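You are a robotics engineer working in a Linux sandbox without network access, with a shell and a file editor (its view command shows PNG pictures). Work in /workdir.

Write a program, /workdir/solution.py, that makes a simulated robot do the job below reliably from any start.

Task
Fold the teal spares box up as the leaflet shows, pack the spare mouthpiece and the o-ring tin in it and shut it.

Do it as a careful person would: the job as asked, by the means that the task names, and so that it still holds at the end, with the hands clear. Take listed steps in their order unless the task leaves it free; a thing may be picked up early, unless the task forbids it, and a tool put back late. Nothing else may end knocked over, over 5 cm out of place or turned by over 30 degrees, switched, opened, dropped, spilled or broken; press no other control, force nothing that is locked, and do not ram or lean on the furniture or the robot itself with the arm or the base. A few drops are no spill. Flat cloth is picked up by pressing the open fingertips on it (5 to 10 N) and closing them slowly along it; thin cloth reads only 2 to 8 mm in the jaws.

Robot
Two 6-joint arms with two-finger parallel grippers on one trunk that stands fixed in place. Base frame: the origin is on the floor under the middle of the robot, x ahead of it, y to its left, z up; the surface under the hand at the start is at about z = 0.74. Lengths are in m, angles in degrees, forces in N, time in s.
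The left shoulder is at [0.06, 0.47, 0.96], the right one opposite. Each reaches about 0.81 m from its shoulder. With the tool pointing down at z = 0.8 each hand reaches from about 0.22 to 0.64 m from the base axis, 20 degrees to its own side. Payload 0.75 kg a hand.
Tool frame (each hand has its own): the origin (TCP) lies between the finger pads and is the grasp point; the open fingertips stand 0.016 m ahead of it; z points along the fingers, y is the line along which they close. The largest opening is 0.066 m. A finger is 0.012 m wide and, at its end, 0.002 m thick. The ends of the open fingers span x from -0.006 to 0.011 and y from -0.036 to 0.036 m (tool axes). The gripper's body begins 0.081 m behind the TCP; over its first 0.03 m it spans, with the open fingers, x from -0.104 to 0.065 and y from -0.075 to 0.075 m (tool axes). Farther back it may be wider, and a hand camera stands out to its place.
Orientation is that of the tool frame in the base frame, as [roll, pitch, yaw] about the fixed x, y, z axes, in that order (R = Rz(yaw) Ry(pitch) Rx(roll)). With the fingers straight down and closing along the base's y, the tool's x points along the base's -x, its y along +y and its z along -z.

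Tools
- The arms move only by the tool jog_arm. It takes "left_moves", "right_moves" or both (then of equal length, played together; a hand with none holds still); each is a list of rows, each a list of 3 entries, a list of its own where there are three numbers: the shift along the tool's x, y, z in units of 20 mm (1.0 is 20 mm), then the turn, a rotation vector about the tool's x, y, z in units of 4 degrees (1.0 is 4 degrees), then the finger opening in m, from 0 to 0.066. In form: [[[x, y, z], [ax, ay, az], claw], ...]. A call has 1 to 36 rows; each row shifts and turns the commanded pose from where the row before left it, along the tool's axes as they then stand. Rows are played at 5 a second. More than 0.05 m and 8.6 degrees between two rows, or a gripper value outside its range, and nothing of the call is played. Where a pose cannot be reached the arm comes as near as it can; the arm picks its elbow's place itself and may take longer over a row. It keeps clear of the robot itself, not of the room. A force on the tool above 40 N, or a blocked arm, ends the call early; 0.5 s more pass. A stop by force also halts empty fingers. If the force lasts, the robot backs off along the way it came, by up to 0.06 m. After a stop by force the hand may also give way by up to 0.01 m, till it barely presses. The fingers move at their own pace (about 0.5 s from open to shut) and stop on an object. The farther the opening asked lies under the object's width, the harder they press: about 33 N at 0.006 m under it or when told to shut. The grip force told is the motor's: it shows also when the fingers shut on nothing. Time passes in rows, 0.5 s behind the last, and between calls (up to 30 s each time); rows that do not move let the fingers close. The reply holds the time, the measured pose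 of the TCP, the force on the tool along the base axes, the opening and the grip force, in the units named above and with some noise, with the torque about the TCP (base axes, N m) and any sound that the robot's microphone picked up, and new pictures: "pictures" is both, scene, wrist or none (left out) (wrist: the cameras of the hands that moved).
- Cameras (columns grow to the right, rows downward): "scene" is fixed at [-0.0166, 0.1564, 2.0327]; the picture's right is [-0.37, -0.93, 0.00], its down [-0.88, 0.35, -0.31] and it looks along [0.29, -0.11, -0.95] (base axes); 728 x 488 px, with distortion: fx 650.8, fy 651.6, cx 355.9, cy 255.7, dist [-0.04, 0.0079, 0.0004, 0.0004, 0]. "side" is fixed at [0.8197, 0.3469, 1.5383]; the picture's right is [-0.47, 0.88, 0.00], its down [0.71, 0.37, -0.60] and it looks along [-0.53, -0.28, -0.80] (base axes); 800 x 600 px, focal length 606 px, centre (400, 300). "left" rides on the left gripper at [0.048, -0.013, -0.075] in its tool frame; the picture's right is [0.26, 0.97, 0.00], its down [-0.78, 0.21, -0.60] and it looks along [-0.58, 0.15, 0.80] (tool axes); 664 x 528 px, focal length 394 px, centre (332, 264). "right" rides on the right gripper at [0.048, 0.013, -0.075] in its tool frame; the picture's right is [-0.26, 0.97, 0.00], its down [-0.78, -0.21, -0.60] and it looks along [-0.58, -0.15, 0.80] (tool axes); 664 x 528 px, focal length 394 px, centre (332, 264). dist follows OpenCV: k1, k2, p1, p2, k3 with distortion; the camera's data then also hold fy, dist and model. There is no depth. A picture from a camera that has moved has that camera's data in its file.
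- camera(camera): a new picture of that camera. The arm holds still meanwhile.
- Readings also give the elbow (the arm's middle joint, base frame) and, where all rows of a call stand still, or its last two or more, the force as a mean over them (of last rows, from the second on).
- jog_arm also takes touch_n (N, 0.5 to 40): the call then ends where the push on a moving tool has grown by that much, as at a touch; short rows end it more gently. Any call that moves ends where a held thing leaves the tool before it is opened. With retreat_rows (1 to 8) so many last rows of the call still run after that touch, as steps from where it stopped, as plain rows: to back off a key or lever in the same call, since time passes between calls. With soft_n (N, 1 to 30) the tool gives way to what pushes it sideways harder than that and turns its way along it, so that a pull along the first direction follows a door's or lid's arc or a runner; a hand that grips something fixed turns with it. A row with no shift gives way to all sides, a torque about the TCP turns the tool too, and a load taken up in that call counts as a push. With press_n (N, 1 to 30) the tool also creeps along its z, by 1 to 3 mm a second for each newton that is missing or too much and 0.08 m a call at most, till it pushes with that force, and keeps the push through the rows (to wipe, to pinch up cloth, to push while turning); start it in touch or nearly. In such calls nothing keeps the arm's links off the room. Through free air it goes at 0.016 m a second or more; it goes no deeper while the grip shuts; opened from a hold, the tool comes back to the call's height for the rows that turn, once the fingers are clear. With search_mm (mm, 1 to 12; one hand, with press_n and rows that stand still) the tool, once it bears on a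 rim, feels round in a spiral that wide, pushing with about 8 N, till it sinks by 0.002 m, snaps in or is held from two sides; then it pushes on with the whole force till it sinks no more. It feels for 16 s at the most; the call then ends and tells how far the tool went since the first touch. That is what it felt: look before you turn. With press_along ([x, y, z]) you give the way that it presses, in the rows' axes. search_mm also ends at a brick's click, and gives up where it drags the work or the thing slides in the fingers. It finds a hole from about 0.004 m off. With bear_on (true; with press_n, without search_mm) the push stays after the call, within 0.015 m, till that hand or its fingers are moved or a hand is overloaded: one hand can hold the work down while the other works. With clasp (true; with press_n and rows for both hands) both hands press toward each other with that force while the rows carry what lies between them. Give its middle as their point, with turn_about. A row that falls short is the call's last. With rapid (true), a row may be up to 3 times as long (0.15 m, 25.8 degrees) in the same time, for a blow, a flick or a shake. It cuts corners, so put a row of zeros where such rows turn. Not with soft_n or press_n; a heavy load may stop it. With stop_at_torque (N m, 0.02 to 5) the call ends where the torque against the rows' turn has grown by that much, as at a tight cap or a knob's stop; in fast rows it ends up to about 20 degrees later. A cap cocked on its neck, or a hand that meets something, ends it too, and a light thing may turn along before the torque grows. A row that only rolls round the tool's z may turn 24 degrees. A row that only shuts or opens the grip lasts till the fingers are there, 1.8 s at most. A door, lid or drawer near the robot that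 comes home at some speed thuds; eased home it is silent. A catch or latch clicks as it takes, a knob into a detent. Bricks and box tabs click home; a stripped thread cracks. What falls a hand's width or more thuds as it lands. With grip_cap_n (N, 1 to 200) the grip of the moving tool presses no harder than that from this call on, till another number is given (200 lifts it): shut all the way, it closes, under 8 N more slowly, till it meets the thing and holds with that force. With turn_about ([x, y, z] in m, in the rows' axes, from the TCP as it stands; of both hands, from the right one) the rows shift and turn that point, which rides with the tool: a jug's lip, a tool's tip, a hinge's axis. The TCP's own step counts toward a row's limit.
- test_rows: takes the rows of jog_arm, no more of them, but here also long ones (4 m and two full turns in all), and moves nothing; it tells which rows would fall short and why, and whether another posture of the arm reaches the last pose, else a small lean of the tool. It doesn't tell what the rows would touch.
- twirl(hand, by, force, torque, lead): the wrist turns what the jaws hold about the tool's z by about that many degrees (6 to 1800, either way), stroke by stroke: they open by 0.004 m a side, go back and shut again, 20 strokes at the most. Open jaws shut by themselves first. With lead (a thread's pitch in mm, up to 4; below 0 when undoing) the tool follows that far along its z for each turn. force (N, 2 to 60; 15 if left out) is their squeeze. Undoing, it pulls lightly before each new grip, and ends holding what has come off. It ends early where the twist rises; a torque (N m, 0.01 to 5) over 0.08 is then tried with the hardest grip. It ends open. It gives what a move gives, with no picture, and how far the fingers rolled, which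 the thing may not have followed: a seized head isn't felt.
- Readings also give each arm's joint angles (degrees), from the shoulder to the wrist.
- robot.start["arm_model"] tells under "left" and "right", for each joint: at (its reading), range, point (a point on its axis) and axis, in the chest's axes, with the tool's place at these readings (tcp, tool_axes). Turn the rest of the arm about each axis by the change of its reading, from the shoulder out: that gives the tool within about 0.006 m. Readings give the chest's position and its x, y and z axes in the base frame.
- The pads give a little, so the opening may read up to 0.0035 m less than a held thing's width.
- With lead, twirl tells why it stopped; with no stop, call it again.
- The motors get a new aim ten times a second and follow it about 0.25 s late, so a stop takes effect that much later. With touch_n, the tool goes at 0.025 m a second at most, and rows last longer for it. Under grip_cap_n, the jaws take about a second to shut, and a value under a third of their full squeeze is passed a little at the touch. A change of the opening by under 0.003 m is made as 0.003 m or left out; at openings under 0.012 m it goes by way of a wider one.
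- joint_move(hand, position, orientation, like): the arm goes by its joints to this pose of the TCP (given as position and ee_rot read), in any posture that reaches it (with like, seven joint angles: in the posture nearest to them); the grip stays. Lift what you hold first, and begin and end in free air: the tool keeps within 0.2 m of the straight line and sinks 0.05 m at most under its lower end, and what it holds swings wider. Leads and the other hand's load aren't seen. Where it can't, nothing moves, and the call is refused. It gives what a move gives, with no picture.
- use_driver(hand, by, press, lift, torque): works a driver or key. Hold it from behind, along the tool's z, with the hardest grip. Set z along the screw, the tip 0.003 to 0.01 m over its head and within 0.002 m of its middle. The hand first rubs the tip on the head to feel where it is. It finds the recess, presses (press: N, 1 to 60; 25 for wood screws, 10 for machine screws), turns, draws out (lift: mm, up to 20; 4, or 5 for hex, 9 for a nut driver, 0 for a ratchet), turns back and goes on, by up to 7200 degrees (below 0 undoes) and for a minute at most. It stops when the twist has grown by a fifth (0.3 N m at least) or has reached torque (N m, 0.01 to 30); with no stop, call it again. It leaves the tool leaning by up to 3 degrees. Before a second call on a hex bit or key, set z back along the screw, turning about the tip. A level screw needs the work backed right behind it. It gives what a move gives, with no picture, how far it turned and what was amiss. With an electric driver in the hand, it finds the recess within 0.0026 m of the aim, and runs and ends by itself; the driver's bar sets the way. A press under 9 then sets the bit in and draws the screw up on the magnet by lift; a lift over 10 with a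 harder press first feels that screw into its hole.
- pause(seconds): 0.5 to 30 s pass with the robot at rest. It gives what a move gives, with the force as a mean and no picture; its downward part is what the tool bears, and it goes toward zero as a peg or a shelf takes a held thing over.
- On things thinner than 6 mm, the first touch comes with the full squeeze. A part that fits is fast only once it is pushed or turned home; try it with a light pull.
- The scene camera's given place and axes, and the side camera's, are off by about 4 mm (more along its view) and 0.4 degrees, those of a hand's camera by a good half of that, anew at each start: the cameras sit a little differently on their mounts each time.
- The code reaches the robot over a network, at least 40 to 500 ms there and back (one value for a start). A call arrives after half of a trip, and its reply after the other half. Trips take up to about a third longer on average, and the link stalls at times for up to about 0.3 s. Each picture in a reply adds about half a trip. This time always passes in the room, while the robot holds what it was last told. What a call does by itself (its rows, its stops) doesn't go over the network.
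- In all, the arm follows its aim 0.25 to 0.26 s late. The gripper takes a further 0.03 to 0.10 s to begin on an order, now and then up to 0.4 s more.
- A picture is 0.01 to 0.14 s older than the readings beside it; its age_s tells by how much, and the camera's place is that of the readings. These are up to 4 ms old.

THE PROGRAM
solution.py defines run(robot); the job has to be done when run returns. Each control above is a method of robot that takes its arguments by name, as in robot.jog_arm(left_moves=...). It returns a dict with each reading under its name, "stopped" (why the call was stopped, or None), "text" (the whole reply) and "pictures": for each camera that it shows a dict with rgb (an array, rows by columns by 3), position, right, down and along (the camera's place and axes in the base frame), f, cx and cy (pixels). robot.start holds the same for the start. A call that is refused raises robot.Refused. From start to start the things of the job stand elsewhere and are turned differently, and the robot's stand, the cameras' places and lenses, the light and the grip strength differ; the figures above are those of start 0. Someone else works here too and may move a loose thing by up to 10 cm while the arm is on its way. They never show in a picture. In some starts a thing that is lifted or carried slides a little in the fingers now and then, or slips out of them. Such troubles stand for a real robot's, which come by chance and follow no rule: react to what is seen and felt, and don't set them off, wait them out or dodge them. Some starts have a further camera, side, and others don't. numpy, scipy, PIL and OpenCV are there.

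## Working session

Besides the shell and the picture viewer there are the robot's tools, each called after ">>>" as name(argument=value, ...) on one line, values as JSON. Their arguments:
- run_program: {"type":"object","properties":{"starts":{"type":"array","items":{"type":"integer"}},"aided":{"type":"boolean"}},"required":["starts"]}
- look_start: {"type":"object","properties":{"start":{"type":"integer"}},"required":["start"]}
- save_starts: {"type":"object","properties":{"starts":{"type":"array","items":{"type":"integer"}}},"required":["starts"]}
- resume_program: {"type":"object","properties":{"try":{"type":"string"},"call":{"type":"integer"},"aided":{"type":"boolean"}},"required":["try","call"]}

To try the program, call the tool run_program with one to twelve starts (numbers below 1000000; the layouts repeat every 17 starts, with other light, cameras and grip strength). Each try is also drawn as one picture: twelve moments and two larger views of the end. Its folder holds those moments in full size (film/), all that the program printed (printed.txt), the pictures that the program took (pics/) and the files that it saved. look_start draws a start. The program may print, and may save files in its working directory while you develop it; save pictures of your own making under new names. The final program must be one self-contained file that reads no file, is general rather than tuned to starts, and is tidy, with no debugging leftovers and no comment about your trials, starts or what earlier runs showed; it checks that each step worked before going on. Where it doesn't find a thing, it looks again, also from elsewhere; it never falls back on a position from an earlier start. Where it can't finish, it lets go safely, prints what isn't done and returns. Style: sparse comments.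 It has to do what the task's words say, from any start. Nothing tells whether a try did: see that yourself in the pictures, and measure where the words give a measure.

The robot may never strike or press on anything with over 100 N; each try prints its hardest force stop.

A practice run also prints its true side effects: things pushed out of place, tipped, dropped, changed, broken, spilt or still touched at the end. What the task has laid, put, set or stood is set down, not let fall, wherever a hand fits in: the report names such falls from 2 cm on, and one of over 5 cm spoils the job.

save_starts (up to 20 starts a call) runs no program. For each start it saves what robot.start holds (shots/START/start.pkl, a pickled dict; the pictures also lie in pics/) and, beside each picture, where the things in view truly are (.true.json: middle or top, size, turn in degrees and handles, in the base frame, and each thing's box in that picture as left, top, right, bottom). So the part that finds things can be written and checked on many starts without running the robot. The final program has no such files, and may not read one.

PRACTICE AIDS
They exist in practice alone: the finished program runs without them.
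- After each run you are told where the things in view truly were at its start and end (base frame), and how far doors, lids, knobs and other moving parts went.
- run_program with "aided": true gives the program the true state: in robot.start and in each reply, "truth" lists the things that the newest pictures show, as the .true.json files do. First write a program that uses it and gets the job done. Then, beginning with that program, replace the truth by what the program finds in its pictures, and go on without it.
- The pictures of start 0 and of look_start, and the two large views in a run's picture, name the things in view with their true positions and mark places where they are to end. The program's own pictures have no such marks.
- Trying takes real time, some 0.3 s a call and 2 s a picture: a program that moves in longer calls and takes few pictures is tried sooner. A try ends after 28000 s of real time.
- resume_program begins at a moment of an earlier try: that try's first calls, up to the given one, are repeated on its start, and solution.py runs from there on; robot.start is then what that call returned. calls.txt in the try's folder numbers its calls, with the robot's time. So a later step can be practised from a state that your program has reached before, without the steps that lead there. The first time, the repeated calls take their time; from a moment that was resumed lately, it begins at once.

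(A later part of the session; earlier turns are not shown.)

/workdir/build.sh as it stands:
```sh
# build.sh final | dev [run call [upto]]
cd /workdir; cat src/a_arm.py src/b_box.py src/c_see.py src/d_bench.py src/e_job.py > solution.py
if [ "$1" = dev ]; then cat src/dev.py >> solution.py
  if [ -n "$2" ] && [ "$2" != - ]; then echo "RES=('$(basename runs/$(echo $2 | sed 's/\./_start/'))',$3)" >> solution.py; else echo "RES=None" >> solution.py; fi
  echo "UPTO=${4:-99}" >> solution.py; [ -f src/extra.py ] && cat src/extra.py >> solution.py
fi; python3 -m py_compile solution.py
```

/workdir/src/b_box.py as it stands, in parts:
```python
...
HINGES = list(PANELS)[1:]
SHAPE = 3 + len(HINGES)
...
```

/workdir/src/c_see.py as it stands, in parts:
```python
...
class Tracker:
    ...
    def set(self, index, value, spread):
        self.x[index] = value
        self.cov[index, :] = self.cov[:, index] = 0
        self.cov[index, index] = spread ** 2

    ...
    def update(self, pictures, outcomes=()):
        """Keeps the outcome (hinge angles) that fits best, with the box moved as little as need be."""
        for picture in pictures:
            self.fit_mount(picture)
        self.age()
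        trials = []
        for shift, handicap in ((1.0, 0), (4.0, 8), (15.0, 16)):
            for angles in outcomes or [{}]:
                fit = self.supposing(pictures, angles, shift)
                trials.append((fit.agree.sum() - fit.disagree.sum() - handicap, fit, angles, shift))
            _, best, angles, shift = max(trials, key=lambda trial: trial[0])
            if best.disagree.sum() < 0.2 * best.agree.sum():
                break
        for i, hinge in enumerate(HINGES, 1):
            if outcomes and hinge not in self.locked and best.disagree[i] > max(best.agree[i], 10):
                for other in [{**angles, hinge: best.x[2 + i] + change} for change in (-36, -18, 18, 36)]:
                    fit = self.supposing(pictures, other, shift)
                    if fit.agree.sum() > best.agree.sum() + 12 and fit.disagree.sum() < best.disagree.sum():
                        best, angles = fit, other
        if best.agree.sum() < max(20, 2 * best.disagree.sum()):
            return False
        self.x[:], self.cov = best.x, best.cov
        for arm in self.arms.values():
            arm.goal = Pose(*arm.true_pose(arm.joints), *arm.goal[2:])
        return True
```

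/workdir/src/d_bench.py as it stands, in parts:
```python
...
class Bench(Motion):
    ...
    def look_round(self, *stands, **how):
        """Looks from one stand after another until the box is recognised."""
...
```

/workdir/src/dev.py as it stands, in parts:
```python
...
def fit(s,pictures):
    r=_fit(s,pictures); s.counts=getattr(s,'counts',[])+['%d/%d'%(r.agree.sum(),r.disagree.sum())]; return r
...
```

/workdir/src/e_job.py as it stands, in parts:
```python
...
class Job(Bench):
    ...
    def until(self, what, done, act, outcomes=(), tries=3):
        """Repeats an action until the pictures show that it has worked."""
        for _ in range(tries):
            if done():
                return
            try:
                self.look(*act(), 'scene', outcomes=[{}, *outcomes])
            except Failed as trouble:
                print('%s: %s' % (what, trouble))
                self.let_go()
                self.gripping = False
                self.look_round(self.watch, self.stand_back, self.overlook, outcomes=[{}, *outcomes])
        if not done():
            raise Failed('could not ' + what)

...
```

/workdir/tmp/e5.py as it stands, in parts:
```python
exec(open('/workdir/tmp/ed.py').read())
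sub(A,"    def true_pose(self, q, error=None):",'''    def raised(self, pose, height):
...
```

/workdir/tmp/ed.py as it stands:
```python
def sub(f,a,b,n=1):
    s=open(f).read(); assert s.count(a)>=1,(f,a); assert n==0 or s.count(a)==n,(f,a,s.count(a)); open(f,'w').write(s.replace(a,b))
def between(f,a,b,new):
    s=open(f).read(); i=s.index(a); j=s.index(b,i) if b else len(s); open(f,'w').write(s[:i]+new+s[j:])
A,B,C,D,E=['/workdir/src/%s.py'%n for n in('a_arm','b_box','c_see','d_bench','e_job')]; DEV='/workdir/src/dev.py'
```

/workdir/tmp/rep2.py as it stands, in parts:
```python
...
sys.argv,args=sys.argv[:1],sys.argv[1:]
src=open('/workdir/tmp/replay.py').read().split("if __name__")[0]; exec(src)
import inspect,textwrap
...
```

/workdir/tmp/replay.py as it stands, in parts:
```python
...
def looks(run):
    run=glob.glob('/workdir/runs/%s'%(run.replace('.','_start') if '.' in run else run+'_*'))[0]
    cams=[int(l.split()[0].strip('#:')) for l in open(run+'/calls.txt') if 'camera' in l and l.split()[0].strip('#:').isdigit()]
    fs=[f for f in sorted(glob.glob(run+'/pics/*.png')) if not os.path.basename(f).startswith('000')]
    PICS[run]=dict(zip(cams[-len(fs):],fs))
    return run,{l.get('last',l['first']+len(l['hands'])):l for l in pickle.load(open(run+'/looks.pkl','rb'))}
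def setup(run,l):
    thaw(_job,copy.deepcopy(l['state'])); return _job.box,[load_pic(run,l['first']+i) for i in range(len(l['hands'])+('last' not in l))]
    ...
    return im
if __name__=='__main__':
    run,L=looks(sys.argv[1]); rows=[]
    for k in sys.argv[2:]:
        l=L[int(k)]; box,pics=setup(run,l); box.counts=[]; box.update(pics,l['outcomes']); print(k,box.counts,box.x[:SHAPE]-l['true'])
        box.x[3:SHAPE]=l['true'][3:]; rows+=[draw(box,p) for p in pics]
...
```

View /workdir/tmp/a.png

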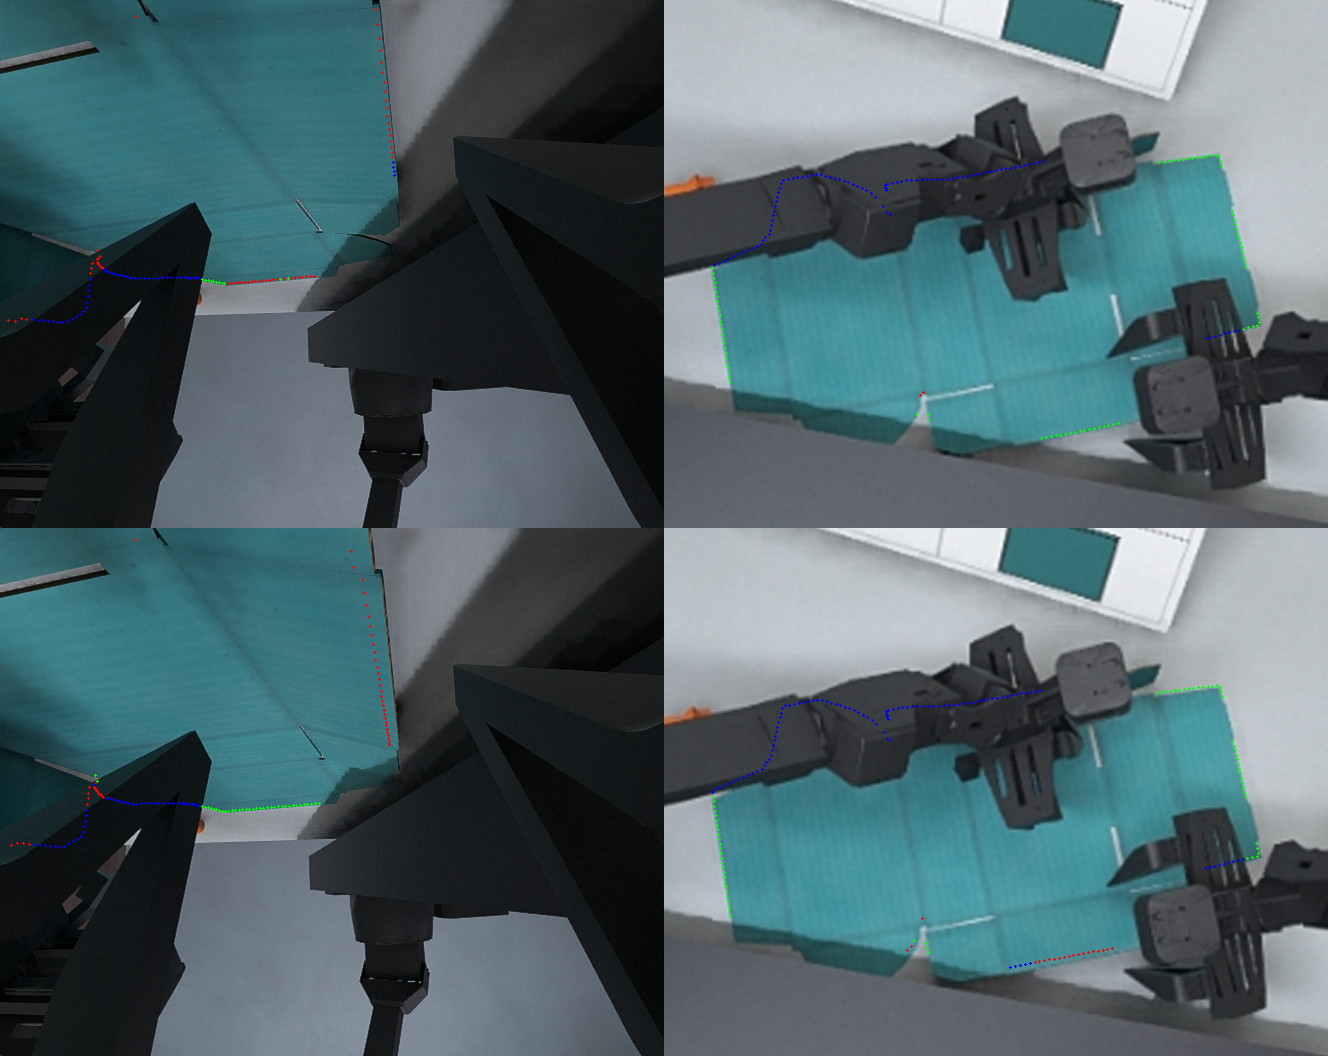

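```bash
cd /workdir && cat > tmp/p1.py <<'EOF'
exec(open('/workdir/tmp/ed.py').read())
sub(C,'''        """Keeps the outcome (hinge angles) that fits best, with the box moved as little as need be."""''','''        """Keeps the outcome (hinge angles) that fits best, with the box moved as little as need be.

        The last outcome is the likeliest; another has to fit clearly better."""''')
sub(C,"""                trials.append((fit.agree.sum() - fit.disagree.sum() - handicap, fit, angles, shift))
""","""                likely = 8 if outcomes and angles is outcomes[-1] else 0
                trials.append((fit.agree.sum() - fit.disagree.sum() + likely - handicap, fit, angles, shift))
""")
sub(E,"self.look_round(self.watch, self.stand_back, self.overlook, outcomes=[{}, *outcomes])","self.look_round(self.watch, self.stand_back, self.overlook, outcomes=[*outcomes, {}])")
EOF
python3 tmp/p1.py; cat > tmp/rep3.py <<'EOF'
import sys
sys.argv,args=sys.argv[:1],sys.argv[1:]
exec(open('/workdir/tmp/replay.py').read().split("if __name__")[0])
for a in args:
    r,ks=a.split(':'); run,L=looks(r)
    for k in ks.split(','):
        l=L[int(k)]; box,pics=setup(run,l); box.counts=[]; box.update(pics,l['outcomes']); e=box.x[:SHAPE]-l['true']
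        hs=set(h for o in l['outcomes'] for h in o); print(r,k,box.counts,e[:3],{h:'%.0f/%.0f'%(box[h],l['true'][3+HINGES.index(h)]) for h in hs},flush=True)
EOF
grep -E "S-[0-9]+\(-[6-9]\)" runs/05[39]_*/log.txt runs/066_*/log.txt | grep " > " | cut -c1-70; grep -E "get_under_lid ls" runs/05[39]_*/log.txt | grep -v BW | cut -c1-70
```

```text
runs/053_start1/log.txt:#130 > rs [339 -13 24.5] e(2.9 -0.1 -0.2) S-10
runs/059_start16/log.txt:#130 > rs [341 -6 19.8] e(0.6 -2.1 -0.1) S-7(
runs/059_start16/log.txt:#157 > rs [337 -18 24.5] e(1.1 -1.4 0.2) S+77
runs/059_start5/log.txt:#130 > rs [343 -16 26.4] e(-0.1 3.2 -0.2) S-11
runs/066_start16/log.txt:#143 > rs [343 -12 25.6] e(0.6 -1.2 0.1) S+91
runs/066_start19/log.txt:#130 > rs [332 -12 24.1] e(3.7 -0.0 0.1) S-9(
runs/053_start14/log.txt:#351 get_under_lid ls [344 -44 -1.3] e(2.0 3.
runs/059_start15/log.txt:#331 get_under_lid ls [345 -48 -1.0] e(3.2 3.
runs/059_start6/log.txt:#331 get_under_lid ls [344 -46 -0.6] e(2.5 2.8
```

```bash
cd /workdir && (timeout 400 python3 tmp/rep3.py 053.1:130 059.16:130,157 059.5:130 066.16:143 066.19:130,371,374 > tmp/r1.txt 2>&1 &); timeout 400 python3 tmp/rep3.py 067.16:167 066.21:421,372 053.14:351 059.15:331 059.6:331 066.23:421 > tmp/r2.txt 2>&1; sleep 15; cat tmp/r1.txt tmp/r2.txt
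```

```text
053.1 130 ['119/12', '114/14'] [ 2.1 -0.3 -0. ] {'side-': '9/10'}
059.16 130 ['129/15', '128/14'] [ 0.1 -2.2  0. ] {'side-': '6/7'}
059.16 157 ['133/24', '132/23', '132/22', '132/19', '132/20', '132/16'] [ 0.3 -1.8  0.2] {'side-': '16/17'}
059.5 130 ['142/16', '140/16'] [-0.9  2.8 -0.2] {'side-': '10/11'}
066.16 143 ['150/25', '148/24', '148/22', '148/20', '148/19', '148/16'] [ 0.  -1.4  0.1] {'side-': '10/10'}
066.19 130 ['145/11', '142/11'] [ 3.6 -0.1  0.1] {'side-': '8/9'}
066.19 371 ['310/15', '309/15'] [ 0.9  0.9 -0. ] {'flap': '2/0', 'back': '-1/0', 'lid': '-0/0'}
066.19 374 ['293/19', '291/19', '107/184'] [ 0.9  0.9 -0. ] {'flap': '0/0', 'back': '0/0', 'lid': '-1/0'}
067.16 167 ['135/21', '131/21'] [ 0.2 -1.3  0. ] {'side-': '9/9'}
066.21 421 ['298/33', '295/49', '284/20'] [-0.6  0.4 -0. ] {'wing+': '91/91'}
066.21 372 ['308/20', '308/20'] [-0.6  0.3 -0.1] {'back': '-1/0', 'flap': '1/1', 'lid': '0/-0'}
053.14 351 ['351/9', '351/8'] [2.  3.4 0.3] {'back': '-0/0', 'flap': '2/1', 'lid': '-0/-0'}
059.15 331 ['313/7', '283/85'] [ 3.2  3.2 -0. ] {'back': '0/0', 'flap': '1/1', 'lid': '-1/-0'}
059.6 331 ['341/10', '341/10'] [ 2.4  2.8 -0.1] {'back': '0/0', 'flap': '2/1', 'lid': '-1/-0'}
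066.23 421 ['299/8', '298/10'] [-3.4 -2.  -0.2] {'back': '1/0', 'flap': '1/0', 'lid': '-1/-0'}
```

```bash
cd /workdir && sh build.sh dev
```

```text
(no output)
```

>>> run_program(starts=[8,16,21,19,25,23], aided=true)

```text
start 8: the program ran to its end; ended at 1090 s after 536 calls; force stops 0; side effects: none; picture: runs/069_start8/film.png
truly, at the start (base frame, m): teal spares box middle [0.478, -0.002, 0.741], turned -10.0 degrees; spare mouthpiece middle [0.455, 0.326, 0.749], turned 5.0 degrees; teal spares box inside top [0.478, 0.0, 0.742], turned -10.0 degrees; o-ring tin middle [0.46, -0.217, 0.748], turned -93.0 degrees; teal spares box left back ear middle [0.387, 0.102, 0.741], turned to 0.0 degrees (shut 90.0, open 0.0); teal spares box left lid wing middle [0.412, 0.185, 0.741], turned to 0.0 degrees (shut 90.0, open 0.0); teal spares box left side middle [0.371, 0.017, 0.741], turned to -0.0 degrees (shut 90.0, open 0.0); teal spares box left front ear middle [0.357, -0.068, 0.741], turned to -0.0 degrees (shut 90.0, open 0.0); teal spares box inner wall middle [0.453, -0.145, 0.741], turned to -0.0 degrees (shut 90.0, open 0.0); teal spares box wall top middle [0.458, -0.116, 0.741], turned to -0.0 degrees (shut 90.0, open 0.0); teal spares box back wall middle [0.493, 0.084, 0.741], turned to -0.0 degrees (shut 90.0, open 0.0); teal spares box lid middle [0.507, 0.166, 0.741], turned to -0.0 degrees (shut 90.0, open 0.0); teal spares box front wall middle [0.463, -0.087, 0.741], turned to -0.0 degrees (shut 90.0, open 0.0); teal spares box lid flap middle [0.521, 0.243, 0.741], turned to -0.0 degrees (shut 90.0, open 0.0); teal spares box right front ear middle [0.569, -0.105, 0.741], turned to -0.0 degrees (shut 90.0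, open 0.0); teal spares box right lid wing middle [0.604, 0.152, 0.741], turned to 0.0 degrees (shut 90.0, open 0.0)
truly, at the end (base frame, m): teal spares box middle [0.353, -0.007, 0.741], turned 0.0 degrees; spare mouthpiece middle [0.32, -0.002, 0.751], turned 90.0 degrees; teal spares box inside top [0.353, -0.006, 0.742], turned 0.0 degrees; o-ring tin middle [0.389, -0.004, 0.75], turned -94.0 degrees; teal spares box wall top middle [0.353, -0.065, 0.795], turned to 90.7 degrees (shut 90.0, open 0.0); teal spares box front wall middle [0.353, -0.067, 0.768], turned to 89.5 degrees (shut 90.0, open 0.0); teal spares box inner wall middle [0.353, -0.062, 0.768], turned to 88.6 degrees (shut 90.0, open 0.0); teal spares box lid flap middle [0.353, -0.059, 0.768], turned to 85.7 degrees (shut 90.0, open 0.0); teal spares box right front ear middle [0.405, -0.065, 0.768], turned to 89.6 degrees (shut 90.0, open 0.0); teal spares box left front ear middle [0.301, -0.065, 0.768], turned to 89.6 degrees (shut 90.0, open 0.0); teal spares box lid middle [0.353, -0.002, 0.793], turned to 94.2 degrees (shut 90.0, open 0.0); teal spares box right lid wing middle [0.431, -0.005, 0.773], turned to 89.3 degrees (shut 90.0, open 0.0); teal spares box right side middle [0.434, -0.008, 0.768], turned to 89.7 degrees (shut 90.0, open 0.0); teal spares box left lid wing middle [0.275, -0.004, 0.773], turned to 88.9 degrees (shut 90.0, open 0.0); teal spares box left side middle [0.272, -0.007, 0.768], turned to 89.8 degrees (shut 90.0, open 0.0); teal spares box back wall middle [0.353, 0.053, 0.768], turned to 87.9 degrees (shut 90.0, open 0.0)
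truly, parts that move: teal spares box left back ear turns from 90 (shut) to 0 (open) degrees: 0 at the start, -27.7 to 150.4 on the way, 89.5 at the end; teal spares box left lid wing turns from 90 (shut) to 0 (open) degrees: 0 at the start, 0 to 151.4 on the way, 88.9 at the end; teal spares box left side turns from 90 (shut) to 0 (open) degrees: -0 at the start, -0 to 149.2 on the way, 89.8 at the end; teal spares box left front ear turns from 90 (shut) to 0 (open) degrees: -0 at the start, -27.7 to 149.3 on the way, 89.6 at the end; teal spares box inner wall turns from 90 (shut) to 0 (open) degrees: -0 at the start, -0 to 106.1 on the way, 88.6 at the end; teal spares box wall top turns from 90 (shut) to 0 (open) degrees: -0 at the start, -0.8 to 101.8 on the way, 90.7 at the end; teal spares box back wall turns from 90 (shut) to 0 (open) degrees: -0 at the start, -2 to 90.5 on the way, 87.9 at the end; teal spares box lid turns from 90 (shut) to 0 (open) degrees: -0 at the start, -0.3 to 94.2 on the way, 94.2 at the end
fold a side wall: row 1 steps farther than a row can; nothing moved
The box is folded, packed and shut.
retries: ['fold a side wall x2', 'slide the blank into reach x3', 'latch the front wall x2', 'raise the back wall x2', 'fold a wing x2'] calls 535 pics 139 real 1540s cpu 79s 09:32:08

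start 16: the program ran to its end; ended at 944 s after 471 calls; force stops 0; side effects: none; picture: runs/069_start16/film.png
truly, at the start (base frame, m): teal spares box middle [0.336, -0.025, 0.741], turned -3.0 degrees; spare mouthpiece middle [0.355, 0.3, 0.749], turned 17.0 degrees; teal spares box inside top [0.336, -0.024, 0.742], turned -3.0 degrees; o-ring tin middle [0.282, -0.252, 0.748], turned -129.0 degrees; teal spares box lid middle [0.345, 0.145, 0.741], turned to -0.0 degrees (shut 90.0, open 0.0); teal spares box right lid wing middle [0.443, 0.143, 0.741], turned to 0.0 degrees (shut 90.0, open 0.0); teal spares box lid flap middle [0.349, 0.223, 0.741], turned to -0.0 degrees (shut 90.0, open 0.0); teal spares box back wall middle [0.341, 0.062, 0.741], turned to -0.0 degrees (shut 90.0, open 0.0); teal spares box right back ear middle [0.448, 0.055, 0.741], turned to 0.0 degrees (shut 90.0, open 0.0); teal spares box left lid wing middle [0.248, 0.153, 0.741], turned to 0.0 degrees (shut 90.0, open 0.0); teal spares box left back ear middle [0.233, 0.067, 0.741], turned to 0.0 degrees (shut 90.0, open 0.0); spares box leaflet middle [0.64, 0.107, 0.873], turned -98.0 degrees; teal spares box right side middle [0.444, -0.03, 0.741], turned to -0.0 degrees (shut 90.0, open 0.0); teal spares box left side middle [0.228, -0.019, 0.741], turned to -0.0 degrees (shut 90.0, open 0.0); teal spares box inner wall middle [0.328, -0.17, 0.741], turned to -0.0 degrees (shut 90.0, open 0.0); teal spares box wall top middle [0.33, -0.141, 0.741], turned to -0.0 degrees (shut 90.0, open 0.0)
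truly, at the end (base frame, m): teal spares box middle [0.35, -0.008, 0.741], turned -1.0 degrees; spare mouthpiece middle [0.323, -0.006, 0.751], turned 90.0 degrees; teal spares box inside top [0.35, -0.006, 0.742], turned -1.0 degrees; o-ring tin middle [0.384, -0.007, 0.75], turned -129.0 degrees; teal spares box wall top middle [0.349, -0.065, 0.795], turned to 91.4 degrees (shut 90.0, open 0.0); teal spares box front wall middle [0.349, -0.067, 0.768], turned to 89.5 degrees (shut 90.0, open 0.0); teal spares box inner wall middle [0.349, -0.062, 0.768], turned to 87.9 degrees (shut 90.0, open 0.0); teal spares box lid flap middle [0.349, -0.059, 0.766], turned to 86.5 degrees (shut 90.0, open 0.0); teal spares box right front ear middle [0.401, -0.066, 0.768], turned to 89.6 degrees (shut 90.0, open 0.0); teal spares box left front ear middle [0.297, -0.064, 0.768], turned to 89.6 degrees (shut 90.0, open 0.0); teal spares box lid middle [0.35, -0.004, 0.792], turned to 93.5 degrees (shut 90.0, open 0.0); teal spares box right lid wing middle [0.428, -0.007, 0.772], turned to 88.8 degrees (shut 90.0, open 0.0); teal spares box left lid wing middle [0.273, -0.004, 0.772], turned to 90.3 degrees (shut 90.0, open 0.0); teal spares box right side middle [0.431, -0.009, 0.768], turned to 89.5 degrees (shut 90.0, open 0.0); teal spares box left side middle [0.269, -0.006, 0.768], turned to 89.5 degrees (shut 90.0, open 0.0); teal spares box back wall middle [0.351, 0.052, 0.768], turned to 89.6 degrees (shut 90.0, open 0.0)
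truly, parts that move: teal spares box lid turns from 90 (shut) to 0 (open) degrees: -0 at the start, -0.5 to 93.5 on the way, 93.5 at the end; teal spares box right lid wing turns from 90 (shut) to 0 (open) degrees: 0 at the start, 0 to 150.3 on the way, 88.8 at the end; teal spares box lid flap turns from 90 (shut) to 0 (open) degrees: -0 at the start, -17.1 to 102.5 on the way, 86.5 at the end; teal spares box back wall turns from 90 (shut) to 0 (open) degrees: -0 at the start, -0.8 to 90.5 on the way, 89.6 at the end; teal spares box right back ear turns from 90 (shut) to 0 (open) degrees: 0 at the start, -26.5 to 151.4 on the way, 89.6 at the end; teal spares box left lid wing turns from 90 (shut) to 0 (open) degrees: 0 at the start, 0 to 153 on the way, 90.3 at the end; teal spares box left back ear turns from 90 (shut) to 0 (open) degrees: 0 at the start, -27.7 to 150 on the way, 89.6 at the end; teal spares box right side turns from 90 (shut) to 0 (open) degrees: -0 at the start, -0 to 148.7 on the way, 89.5 at the end
The box is folded, packed and shut.
retries: ['slide the blank into reach x2', 'latch the front wall x2'] calls 471 pics 123 real 1368s cpu 59s 09:32:04

start 21: the program ran to its end; ended at 904 s after 468 calls; force stops 0; side effects: none; picture: runs/069_start21/film.png
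truly, at the start (base frame, m): teal spares box middle [0.404, 0.055, 0.741], turned -15.0 degrees; spare mouthpiece middle [0.45, 0.399, 0.749], turned -6.0 degrees; teal spares box inside top [0.405, 0.056, 0.742], turned -15.0 degrees; o-ring tin middle [0.459, -0.164, 0.748], turned -66.0 degrees; teal spares box left lid wing middle [0.355, 0.247, 0.741], turned to 0.0 degrees (shut 90.0, open 0.0); teal spares box left back ear middle [0.322, 0.166, 0.741], turned to 0.0 degrees (shut 90.0, open 0.0); teal spares box left front ear middle [0.278, -0.001, 0.741], turned to -0.0 degrees (shut 90.0, open 0.0); teal spares box lid middle [0.448, 0.219, 0.741], turned to -0.0 degrees (shut 90.0, open 0.0); teal spares box back wall middle [0.427, 0.139, 0.741], turned to -0.0 degrees (shut 90.0, open 0.0); teal spares box wall top middle [0.374, -0.057, 0.741], turned to -0.0 degrees (shut 90.0, open 0.0); teal spares box inner wall middle [0.367, -0.085, 0.741], turned to -0.0 degrees (shut 90.0, open 0.0); teal spares box front wall middle [0.382, -0.029, 0.741], turned to -0.0 degrees (shut 90.0, open 0.0); teal spares box lid flap middle [0.468, 0.295, 0.741], turned to -0.0 degrees (shut 90.0, open 0.0); teal spares box left side middle [0.3, 0.083, 0.741], turned to -0.0 degrees (shut 90.0, open 0.0); teal spares box right lid wing middle [0.543, 0.197, 0.741], turned to 0.0 degrees (shut 90.0, open 0.0); teal spares box right back ear middle [0.531, 0.111, 0.741], turned to 0.0 degrees (shut 90.0, open 0.0)
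truly, at the end (base frame, m): teal spares box middle [0.35, -0.01, 0.741], turned -2.0 degrees; spare mouthpiece middle [0.323, -0.008, 0.751], turned 90.0 degrees; teal spares box inside top [0.35, -0.009, 0.742], turned -2.0 degrees; o-ring tin middle [0.386, -0.01, 0.75], turned -67.0 degrees; teal spares box wall top middle [0.349, -0.068, 0.795], turned to 89.4 degrees (shut 90.0, open 0.0); teal spares box front wall middle [0.349, -0.07, 0.768], turned to 89.5 degrees (shut 90.0, open 0.0); teal spares box inner wall middle [0.349, -0.065, 0.768], turned to 89.8 degrees (shut 90.0, open 0.0); teal spares box lid flap middle [0.349, -0.062, 0.771], turned to 86.9 degrees (shut 90.0, open 0.0); teal spares box right front ear middle [0.401, -0.069, 0.768], turned to 89.6 degrees (shut 90.0, open 0.0); teal spares box left front ear middle [0.297, -0.066, 0.768], turned to 89.6 degrees (shut 90.0, open 0.0); teal spares box lid middle [0.35, -0.005, 0.794], turned to 93.0 degrees (shut 90.0, open 0.0); teal spares box right lid wing middle [0.428, -0.01, 0.774], turned to 90.4 degrees (shut 90.0, open 0.0); teal spares box left lid wing middle [0.273, -0.005, 0.774], turned to 90.1 degrees (shut 90.0, open 0.0); teal spares box right side middle [0.432, -0.013, 0.768], turned to 89.5 degrees (shut 90.0, open 0.0); teal spares box left side middle [0.269, -0.008, 0.768], turned to 90.2 degrees (shut 90.0, open 0.0); teal spares box back wall middle [0.352, 0.05, 0.768], turned to 87.8 degrees (shut 90.0, open 0.0)
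truly, parts that move: teal spares box left lid wing turns from 90 (shut) to 0 (open) degrees: 0 at the start, 0 to 152.2 on the way, 90.1 at the end; teal spares box left back ear turns from 90 (shut) to 0 (open) degrees: 0 at the start, -32.3 to 150.4 on the way, 89.5 at the end; teal spares box left front ear turns from 90 (shut) to 0 (open) degrees: -0 at the start, -32.4 to 149.5 on the way, 89.6 at the end; teal spares box lid turns from 90 (shut) to 0 (open) degrees: -0 at the start, -0.5 to 93 on the way, 93 at the end; teal spares box back wall turns from 90 (shut) to 0 (open) degrees: -0 at the start, -1 to 90.5 on the way, 87.8 at the end; teal spares box wall top turns from 90 (shut) to 0 (open) degrees: -0 at the start, -0.7 to 101.1 on the way, 89.4 at the end; teal spares box inner wall turns from 90 (shut) to 0 (open) degrees: -0 at the start, -0 to 107.8 on the way, 89.8 at the end; teal spares box front wall turns from 90 (shut) to 0 (open) degrees: -0 at the start, -2.3 to 90.5 on the way, 89.5 at the end
The box is folded, packed and shut.
retries: ['slide the blank into reach x2', 'latch the front wall x2'] calls 468 pics 122 real 1277s cpu 63s 09:32:33

start 19: the program ran to its end; ended at 1050 s after 489 calls; force stops 0; side effects: none; picture: runs/069_start19/film.png
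truly, at the start (base frame, m): teal spares box middle [0.277, 0.1, 0.741], turned -23.0 degrees; spare mouthpiece middle [0.32, 0.405, 0.749], turned 0.0 degrees; teal spares box inside top [0.277, 0.101, 0.742], turned -23.0 degrees; o-ring tin middle [0.325, -0.131, 0.748], turned -89.0 degrees; teal spares box lid flap middle [0.373, 0.329, 0.741], turned to -0.0 degrees (shut 90.0, open 0.0); teal spares box right front ear middle [0.343, -0.021, 0.741], turned to -0.0 degrees (shut 90.0, open 0.0); teal spares box wall top middle [0.232, -0.007, 0.741], turned to -0.0 degrees (shut 90.0, open 0.0); teal spares box front wall middle [0.243, 0.02, 0.741], turned to -0.0 degrees (shut 90.0, open 0.0); teal spares box inner wall middle [0.221, -0.034, 0.741], turned to -0.0 degrees (shut 90.0, open 0.0); teal spares box left lid wing middle [0.254, 0.297, 0.741], turned to 0.0 degrees (shut 90.0, open 0.0); teal spares box lid middle [0.342, 0.257, 0.741], turned to -0.0 degrees (shut 90.0, open 0.0); teal spares box right side middle [0.377, 0.058, 0.741], turned to -0.0 degrees (shut 90.0, open 0.0); teal spares box right lid wing middle [0.434, 0.222, 0.741], turned to 0.0 degrees (shut 90.0, open 0.0); teal spares box left front ear middle [0.144, 0.062, 0.741], turned to -0.0 degrees (shut 90.0, open 0.0); teal spares box left side middle [0.177, 0.142, 0.741], turned to -0.0 degrees (shut 90.0, open 0.0); teal spares box right back ear middle [0.409, 0.138, 0.741], turned to 0.0 degrees (shut 90.0, open 0.0)
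truly, at the end (base frame, m): teal spares box middle [0.349, -0.009, 0.741], turned -1.0 degrees; spare mouthpiece middle [0.322, -0.004, 0.751], turned 89.0 degrees; teal spares box inside top [0.349, -0.007, 0.742], turned -1.0 degrees; o-ring tin middle [0.387, -0.008, 0.75], turned -85.0 degrees; teal spares box wall top middle [0.347, -0.066, 0.795], turned to 90.1 degrees (shut 90.0, open 0.0); teal spares box front wall middle [0.347, -0.068, 0.768], turned to 89.5 degrees (shut 90.0, open 0.0); teal spares box lid flap middle [0.348, -0.06, 0.771], turned to 87.3 degrees (shut 90.0, open 0.0); teal spares box inner wall middle [0.347, -0.063, 0.768], turned to 89.1 degrees (shut 90.0, open 0.0); teal spares box right front ear middle [0.399, -0.067, 0.768], turned to 89.6 degrees (shut 90.0, open 0.0); teal spares box left front ear middle [0.296, -0.065, 0.768], turned to 89.6 degrees (shut 90.0, open 0.0); teal spares box lid middle [0.349, -0.003, 0.795], turned to 92.6 degrees (shut 90.0, open 0.0); teal spares box right lid wing middle [0.426, -0.008, 0.775], turned to 90.8 degrees (shut 90.0, open 0.0); teal spares box left lid wing middle [0.271, -0.004, 0.775], turned to 90.4 degrees (shut 90.0, open 0.0); teal spares box right side middle [0.43, -0.01, 0.768], turned to 89.9 degrees (shut 90.0, open 0.0); teal spares box left side middle [0.268, -0.007, 0.768], turned to 90.1 degrees (shut 90.0, open 0.0); teal spares box back wall middle [0.35, 0.052, 0.768], turned to 87.8 degrees (shut 90.0, open 0.0)
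truly, parts that move: teal spares box lid flap turns from 90 (shut) to 0 (open) degrees: -0 at the start, -19.7 to 127.4 on the way, 87.3 at the end; teal spares box right front ear turns from 90 (shut) to 0 (open) degrees: -0 at the start, -27.7 to 149.8 on the way, 89.6 at the end; teal spares box wall top turns from 90 (shut) to 0 (open) degrees: -0 at the start, -0.6 to 101.6 on the way, 90.1 at the end; teal spares box front wall turns from 90 (shut) to 0 (open) degrees: -0 at the start, -2.1 to 90.5 on the way, 89.5 at the end; teal spares box inner wall turns from 90 (shut) to 0 (open) degrees: -0 at the start, -0 to 108.3 on the way, 89.1 at the end; teal spares box left lid wing turns from 90 (shut) to 0 (open) degrees: 0 at the start, 0 to 152.4 on the way, 90.4 at the end; teal spares box lid turns from 90 (shut) to 0 (open) degrees: -0 at the start, -0.5 to 93 on the way, 92.6 at the end; teal spares box right side turns from 90 (shut) to 0 (open) degrees: -0 at the start, -0 to 149.2 on the way, 89.9 at the end
The box is folded, packed and shut.
retries: ['latch the front wall x2', 'fold a wing x2'] calls 489 pics 124 real 1500s cpu 68s 09:32:03

start 25: the program ran to its end; ended at 710 s after 520 calls; force stops 0; side effects: none; picture: runs/069_start25/film.png
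truly, at the start (base frame, m): teal spares box middle [0.478, -0.001, 0.741], turned -10.0 degrees; spare mouthpiece middle [0.455, 0.326, 0.749], turned 5.0 degrees; teal spares box inside top [0.478, 0.0, 0.742], turned -10.0 degrees; o-ring tin middle [0.461, -0.217, 0.748], turned -93.0 degrees; teal spares box left lid wing middle [0.412, 0.186, 0.741], turned to 0.0 degrees (shut 90.0, open 0.0); teal spares box left back ear middle [0.387, 0.102, 0.741], turned to 0.0 degrees (shut 90.0, open 0.0); teal spares box lid middle [0.507, 0.166, 0.741], turned to -0.0 degrees (shut 90.0, open 0.0); teal spares box lid flap middle [0.521, 0.243, 0.741], turned to -0.0 degrees (shut 90.0, open 0.0); teal spares box left front ear middle [0.357, -0.068, 0.741], turned to -0.0 degrees (shut 90.0, open 0.0); teal spares box back wall middle [0.493, 0.084, 0.741], turned to -0.0 degrees (shut 90.0, open 0.0); teal spares box left side middle [0.371, 0.017, 0.741], turned to -0.0 degrees (shut 90.0, open 0.0); teal spares box wall top middle [0.458, -0.116, 0.741], turned to -0.0 degrees (shut 90.0, open 0.0); teal spares box inner wall middle [0.453, -0.144, 0.741], turned to -0.0 degrees (shut 90.0, open 0.0); teal spares box front wall middle [0.463, -0.087, 0.741], turned to -0.0 degrees (shut 90.0, open 0.0); teal spares box right lid wing middle [0.604, 0.152, 0.741], turned to 0.0 degrees (shut 90.0, open 0.0); teal spares box right back ear middle [0.599, 0.065, 0.741], turned to 0.0 degrees (shut 90.0, open 0.0)
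truly, at the end (base frame, m): teal spares box middle [0.379, -0.015, 0.741], turned 21.0 degrees; spare mouthpiece middle [0.455, 0.326, 0.749], turned 5.0 degrees; teal spares box inside top [0.379, -0.014, 0.742], turned 21.0 degrees; o-ring tin middle [0.328, -0.28, 0.748], turned -93.0 degrees; teal spares box inner wall middle [0.431, -0.15, 0.741], turned to -0.0 degrees (shut 90.0, open 0.0); teal spares box lid middle [0.319, 0.144, 0.741], turned to -0.0 degrees (shut 90.0, open 0.0); teal spares box wall top middle [0.421, -0.123, 0.741], turned to 0.5 degrees (shut 90.0, open 0.0); teal spares box left front ear middle [0.328, -0.126, 0.768], turned to -11.1 degrees (shut 90.0, open 0.0); teal spares box right front ear middle [0.49, -0.064, 0.768], turned to -7.7 degrees (shut 90.0, open 0.0); teal spares box right back ear middle [0.429, 0.096, 0.768], turned to -7.7 degrees (shut 90.0, open 0.0); teal spares box left back ear middle [0.267, 0.034, 0.768], turned to -11.0 degrees (shut 90.0, open 0.0); teal spares box front wall middle [0.41, -0.096, 0.741], turned to 0.0 degrees (shut 90.0, open 0.0); teal spares box back wall middle [0.348, 0.066, 0.741], turned to 0.0 degrees (shut 90.0, open 0.0); teal spares box lid flap middle [0.291, 0.218, 0.741], turned to -0.0 degrees (shut 90.0, open 0.0); teal spares box right lid wing middle [0.409, 0.182, 0.741], turned to 0.1 degrees (shut 90.0, open 0.0); teal spares box left lid wing middle [0.226, 0.112, 0.741], turned to 0.1 degrees (shut 90.0, open 0.0)
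truly, parts that move: teal spares box left lid wing turns from 90 (shut) to 0 (open) degrees: 0 at the start, 0 to 0.1 on the way, 0.1 at the end; teal spares box left back ear turns from 90 (shut) to 0 (open) degrees: 0 at the start, -27.2 to 0.2 on the way, -11 at the end; teal spares box lid turns from 90 (shut) to 0 (open) degrees: -0 at the start, -0.1 to 0.1 on the way, -0 at the end; teal spares box lid flap turns from 90 (shut) to 0 (open) degrees: -0 at the start, -0 to -0 on the way, -0 at the end; teal spares box left front ear turns from 90 (shut) to 0 (open) degrees: -0 at the start, -27.2 to -0 on the way, -11.1 at the end; teal spares box back wall turns from 90 (shut) to 0 (open) degrees: -0 at the start, -0 to 0.2 on the way, 0 at the end; teal spares box left side turns from 90 (shut) to 0 (open) degrees: -0 at the start, -0 to 148.8 on the way, 88.2 at the end; teal spares box wall top turns from 90 (shut) to 0 (open) degrees: -0 at the start, -0 to 0.5 on the way, 0.5 at the end
slide the blank into reach: the box was not recognised
slide the blank into reach: the box was not recognised
slide the blank into reach: the box was not recognised
slide the blank into reach: the box was not recognised
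slide the blank into reach: the box was not recognised
fold an ear: could not slide the blank into reach
slide the blank into reach: the box was not recognised
slide the blank into reach: the box was not recognised
slide the blank into reach: the box was not recognised
slide the blank into reach: the box was not recognised
slide the blank into reach: the box was not recognised
fold an ear: could not slide the blank into reach
slide the blank into reach: the box was not recognised
slide the blank into reach: the box was not recognised
slide the blank into reach: the box was not recognised
slide the blank into reach: the box was not recognised
slide the blank into reach: the box was not recognised
fold an ear: could not slide the blank into reach
slide the blank into reach: the box was not recognised
slide the blank into reach: the box was not recognised
slide the blank into reach: the box was not recognised
slide the blank into reach: the box was not recognised
slide the blank into reach: the box was not recognised
fold an ear: could not slide the blank into reach
Stopped: could not fold an ear. Not done: fold the ears; latch the front wall; fold the back wall, wings and flap; pack the mouthpiece; pack the tin; shut the lid.
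retries: ['slide the blank into reach x5', 'slide the blank into reach x5', 'slide the blank into reach x5', 'slide the blank into reach x5', 'fold an ear x4'] calls 520 pics 138 real 972s cpu 111s 09:32:09

start 23: the program ran to its end; ended at 1065 s after 465 calls; force stops 0; side effects: none; picture: runs/069_start23/film.png
truly, at the start (base frame, m): teal spares box middle [0.371, -0.112, 0.741], turned 0.0 degrees; spare mouthpiece middle [0.346, 0.234, 0.749], turned -3.0 degrees; teal spares box inside top [0.371, -0.111, 0.742], turned 0.0 degrees; o-ring tin middle [0.37, -0.315, 0.748], turned -90.0 degrees; teal spares box inner wall middle [0.37, -0.257, 0.741], turned to -0.0 degrees (shut 90.0, open 0.0); teal spares box wall top middle [0.37, -0.228, 0.741], turned to -0.0 degrees (shut 90.0, open 0.0); teal spares box front wall middle [0.371, -0.199, 0.741], turned to -0.0 degrees (shut 90.0, open 0.0); teal spares box right front ear middle [0.478, -0.2, 0.741], turned to -0.0 degrees (shut 90.0, open 0.0); teal spares box left front ear middle [0.263, -0.198, 0.741], turned to -0.0 degrees (shut 90.0, open 0.0); teal spares box right side middle [0.479, -0.113, 0.741], turned to -0.0 degrees (shut 90.0, open 0.0); teal spares box left side middle [0.263, -0.112, 0.741], turned to -0.0 degrees (shut 90.0, open 0.0); blue hose middle [0.502, -0.455, 0.744]; teal spares box left lid wing middle [0.275, 0.061, 0.741], turned to 0.0 degrees (shut 90.0, open 0.0); teal spares box left back ear middle [0.264, -0.026, 0.741], turned to 0.0 degrees (shut 90.0, open 0.0); teal spares box lid middle [0.372, 0.057, 0.741], turned to -0.0 degrees (shut 90.0, open 0.0); teal spares box back wall middle [0.372, -0.026, 0.741], turned to -0.0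 degrees (shut 90.0, open 0.0)
truly, at the end (base frame, m): teal spares box middle [0.352, -0.008, 0.741], turned -2.0 degrees; spare mouthpiece middle [0.322, -0.002, 0.751], turned 88.0 degrees; teal spares box inside top [0.352, -0.007, 0.742], turned -2.0 degrees; o-ring tin middle [0.386, -0.007, 0.75], turned -92.0 degrees; teal spares box wall top middle [0.35, -0.065, 0.795], turned to 92.0 degrees (shut 90.0, open 0.0); teal spares box front wall middle [0.35, -0.068, 0.768], turned to 89.5 degrees (shut 90.0, open 0.0); teal spares box inner wall middle [0.35, -0.062, 0.768], turned to 87.2 degrees (shut 90.0, open 0.0); teal spares box lid flap middle [0.35, -0.059, 0.77], turned to 86.6 degrees (shut 90.0, open 0.0); teal spares box right front ear middle [0.402, -0.067, 0.768], turned to 89.6 degrees (shut 90.0, open 0.0); teal spares box left front ear middle [0.298, -0.063, 0.768], turned to 89.6 degrees (shut 90.0, open 0.0); teal spares box lid middle [0.352, -0.002, 0.794], turned to 93.3 degrees (shut 90.0, open 0.0); teal spares box right lid wing middle [0.43, -0.007, 0.774], turned to 90.0 degrees (shut 90.0, open 0.0); teal spares box left lid wing middle [0.275, -0.002, 0.774], turned to 89.9 degrees (shut 90.0, open 0.0); teal spares box right side middle [0.433, -0.01, 0.768], turned to 89.5 degrees (shut 90.0, open 0.0); teal spares box left side middle [0.271, -0.005, 0.768], turned to 89.8 degrees (shut 90.0, open 0.0); teal spares box back wall middle [0.354, 0.053, 0.768], turned to 87.8 degrees (shut 90.0, open 0.0)
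truly, parts that move: teal spares box inner wall turns from 90 (shut) to 0 (open) degrees: -0 at the start, -0 to 105.7 on the way, 87.2 at the end; teal spares box wall top turns from 90 (shut) to 0 (open) degrees: -0 at the start, -0.5 to 101.7 on the way, 92 at the end; teal spares box front wall turns from 90 (shut) to 0 (open) degrees: -0 at the start, -1.6 to 90.4 on the way, 89.5 at the end; teal spares box right front ear turns from 90 (shut) to 0 (open) degrees: -0 at the start, -25.7 to 148.2 on the way, 89.6 at the end; teal spares box left front ear turns from 90 (shut) to 0 (open) degrees: -0 at the start, -27.7 to 150.2 on the way, 89.6 at the end; teal spares box right side turns from 90 (shut) to 0 (open) degrees: -0 at the start, -0 to 148.4 on the way, 89.5 at the end; teal spares box left side turns from 90 (shut) to 0 (open) degrees: -0 at the start, -0 to 149.5 on the way, 89.8 at the end; teal spares box left lid wing turns from 90 (shut) to 0 (open) degrees: 0 at the start, 0 to 152.2 on the way, 89.9 at the end
The box is folded, packed and shut.
retries: ['slide the blank into reach x2', 'latch the front wall x2'] calls 465 pics 122 real 1425s cpu 74s 09:32:32
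```

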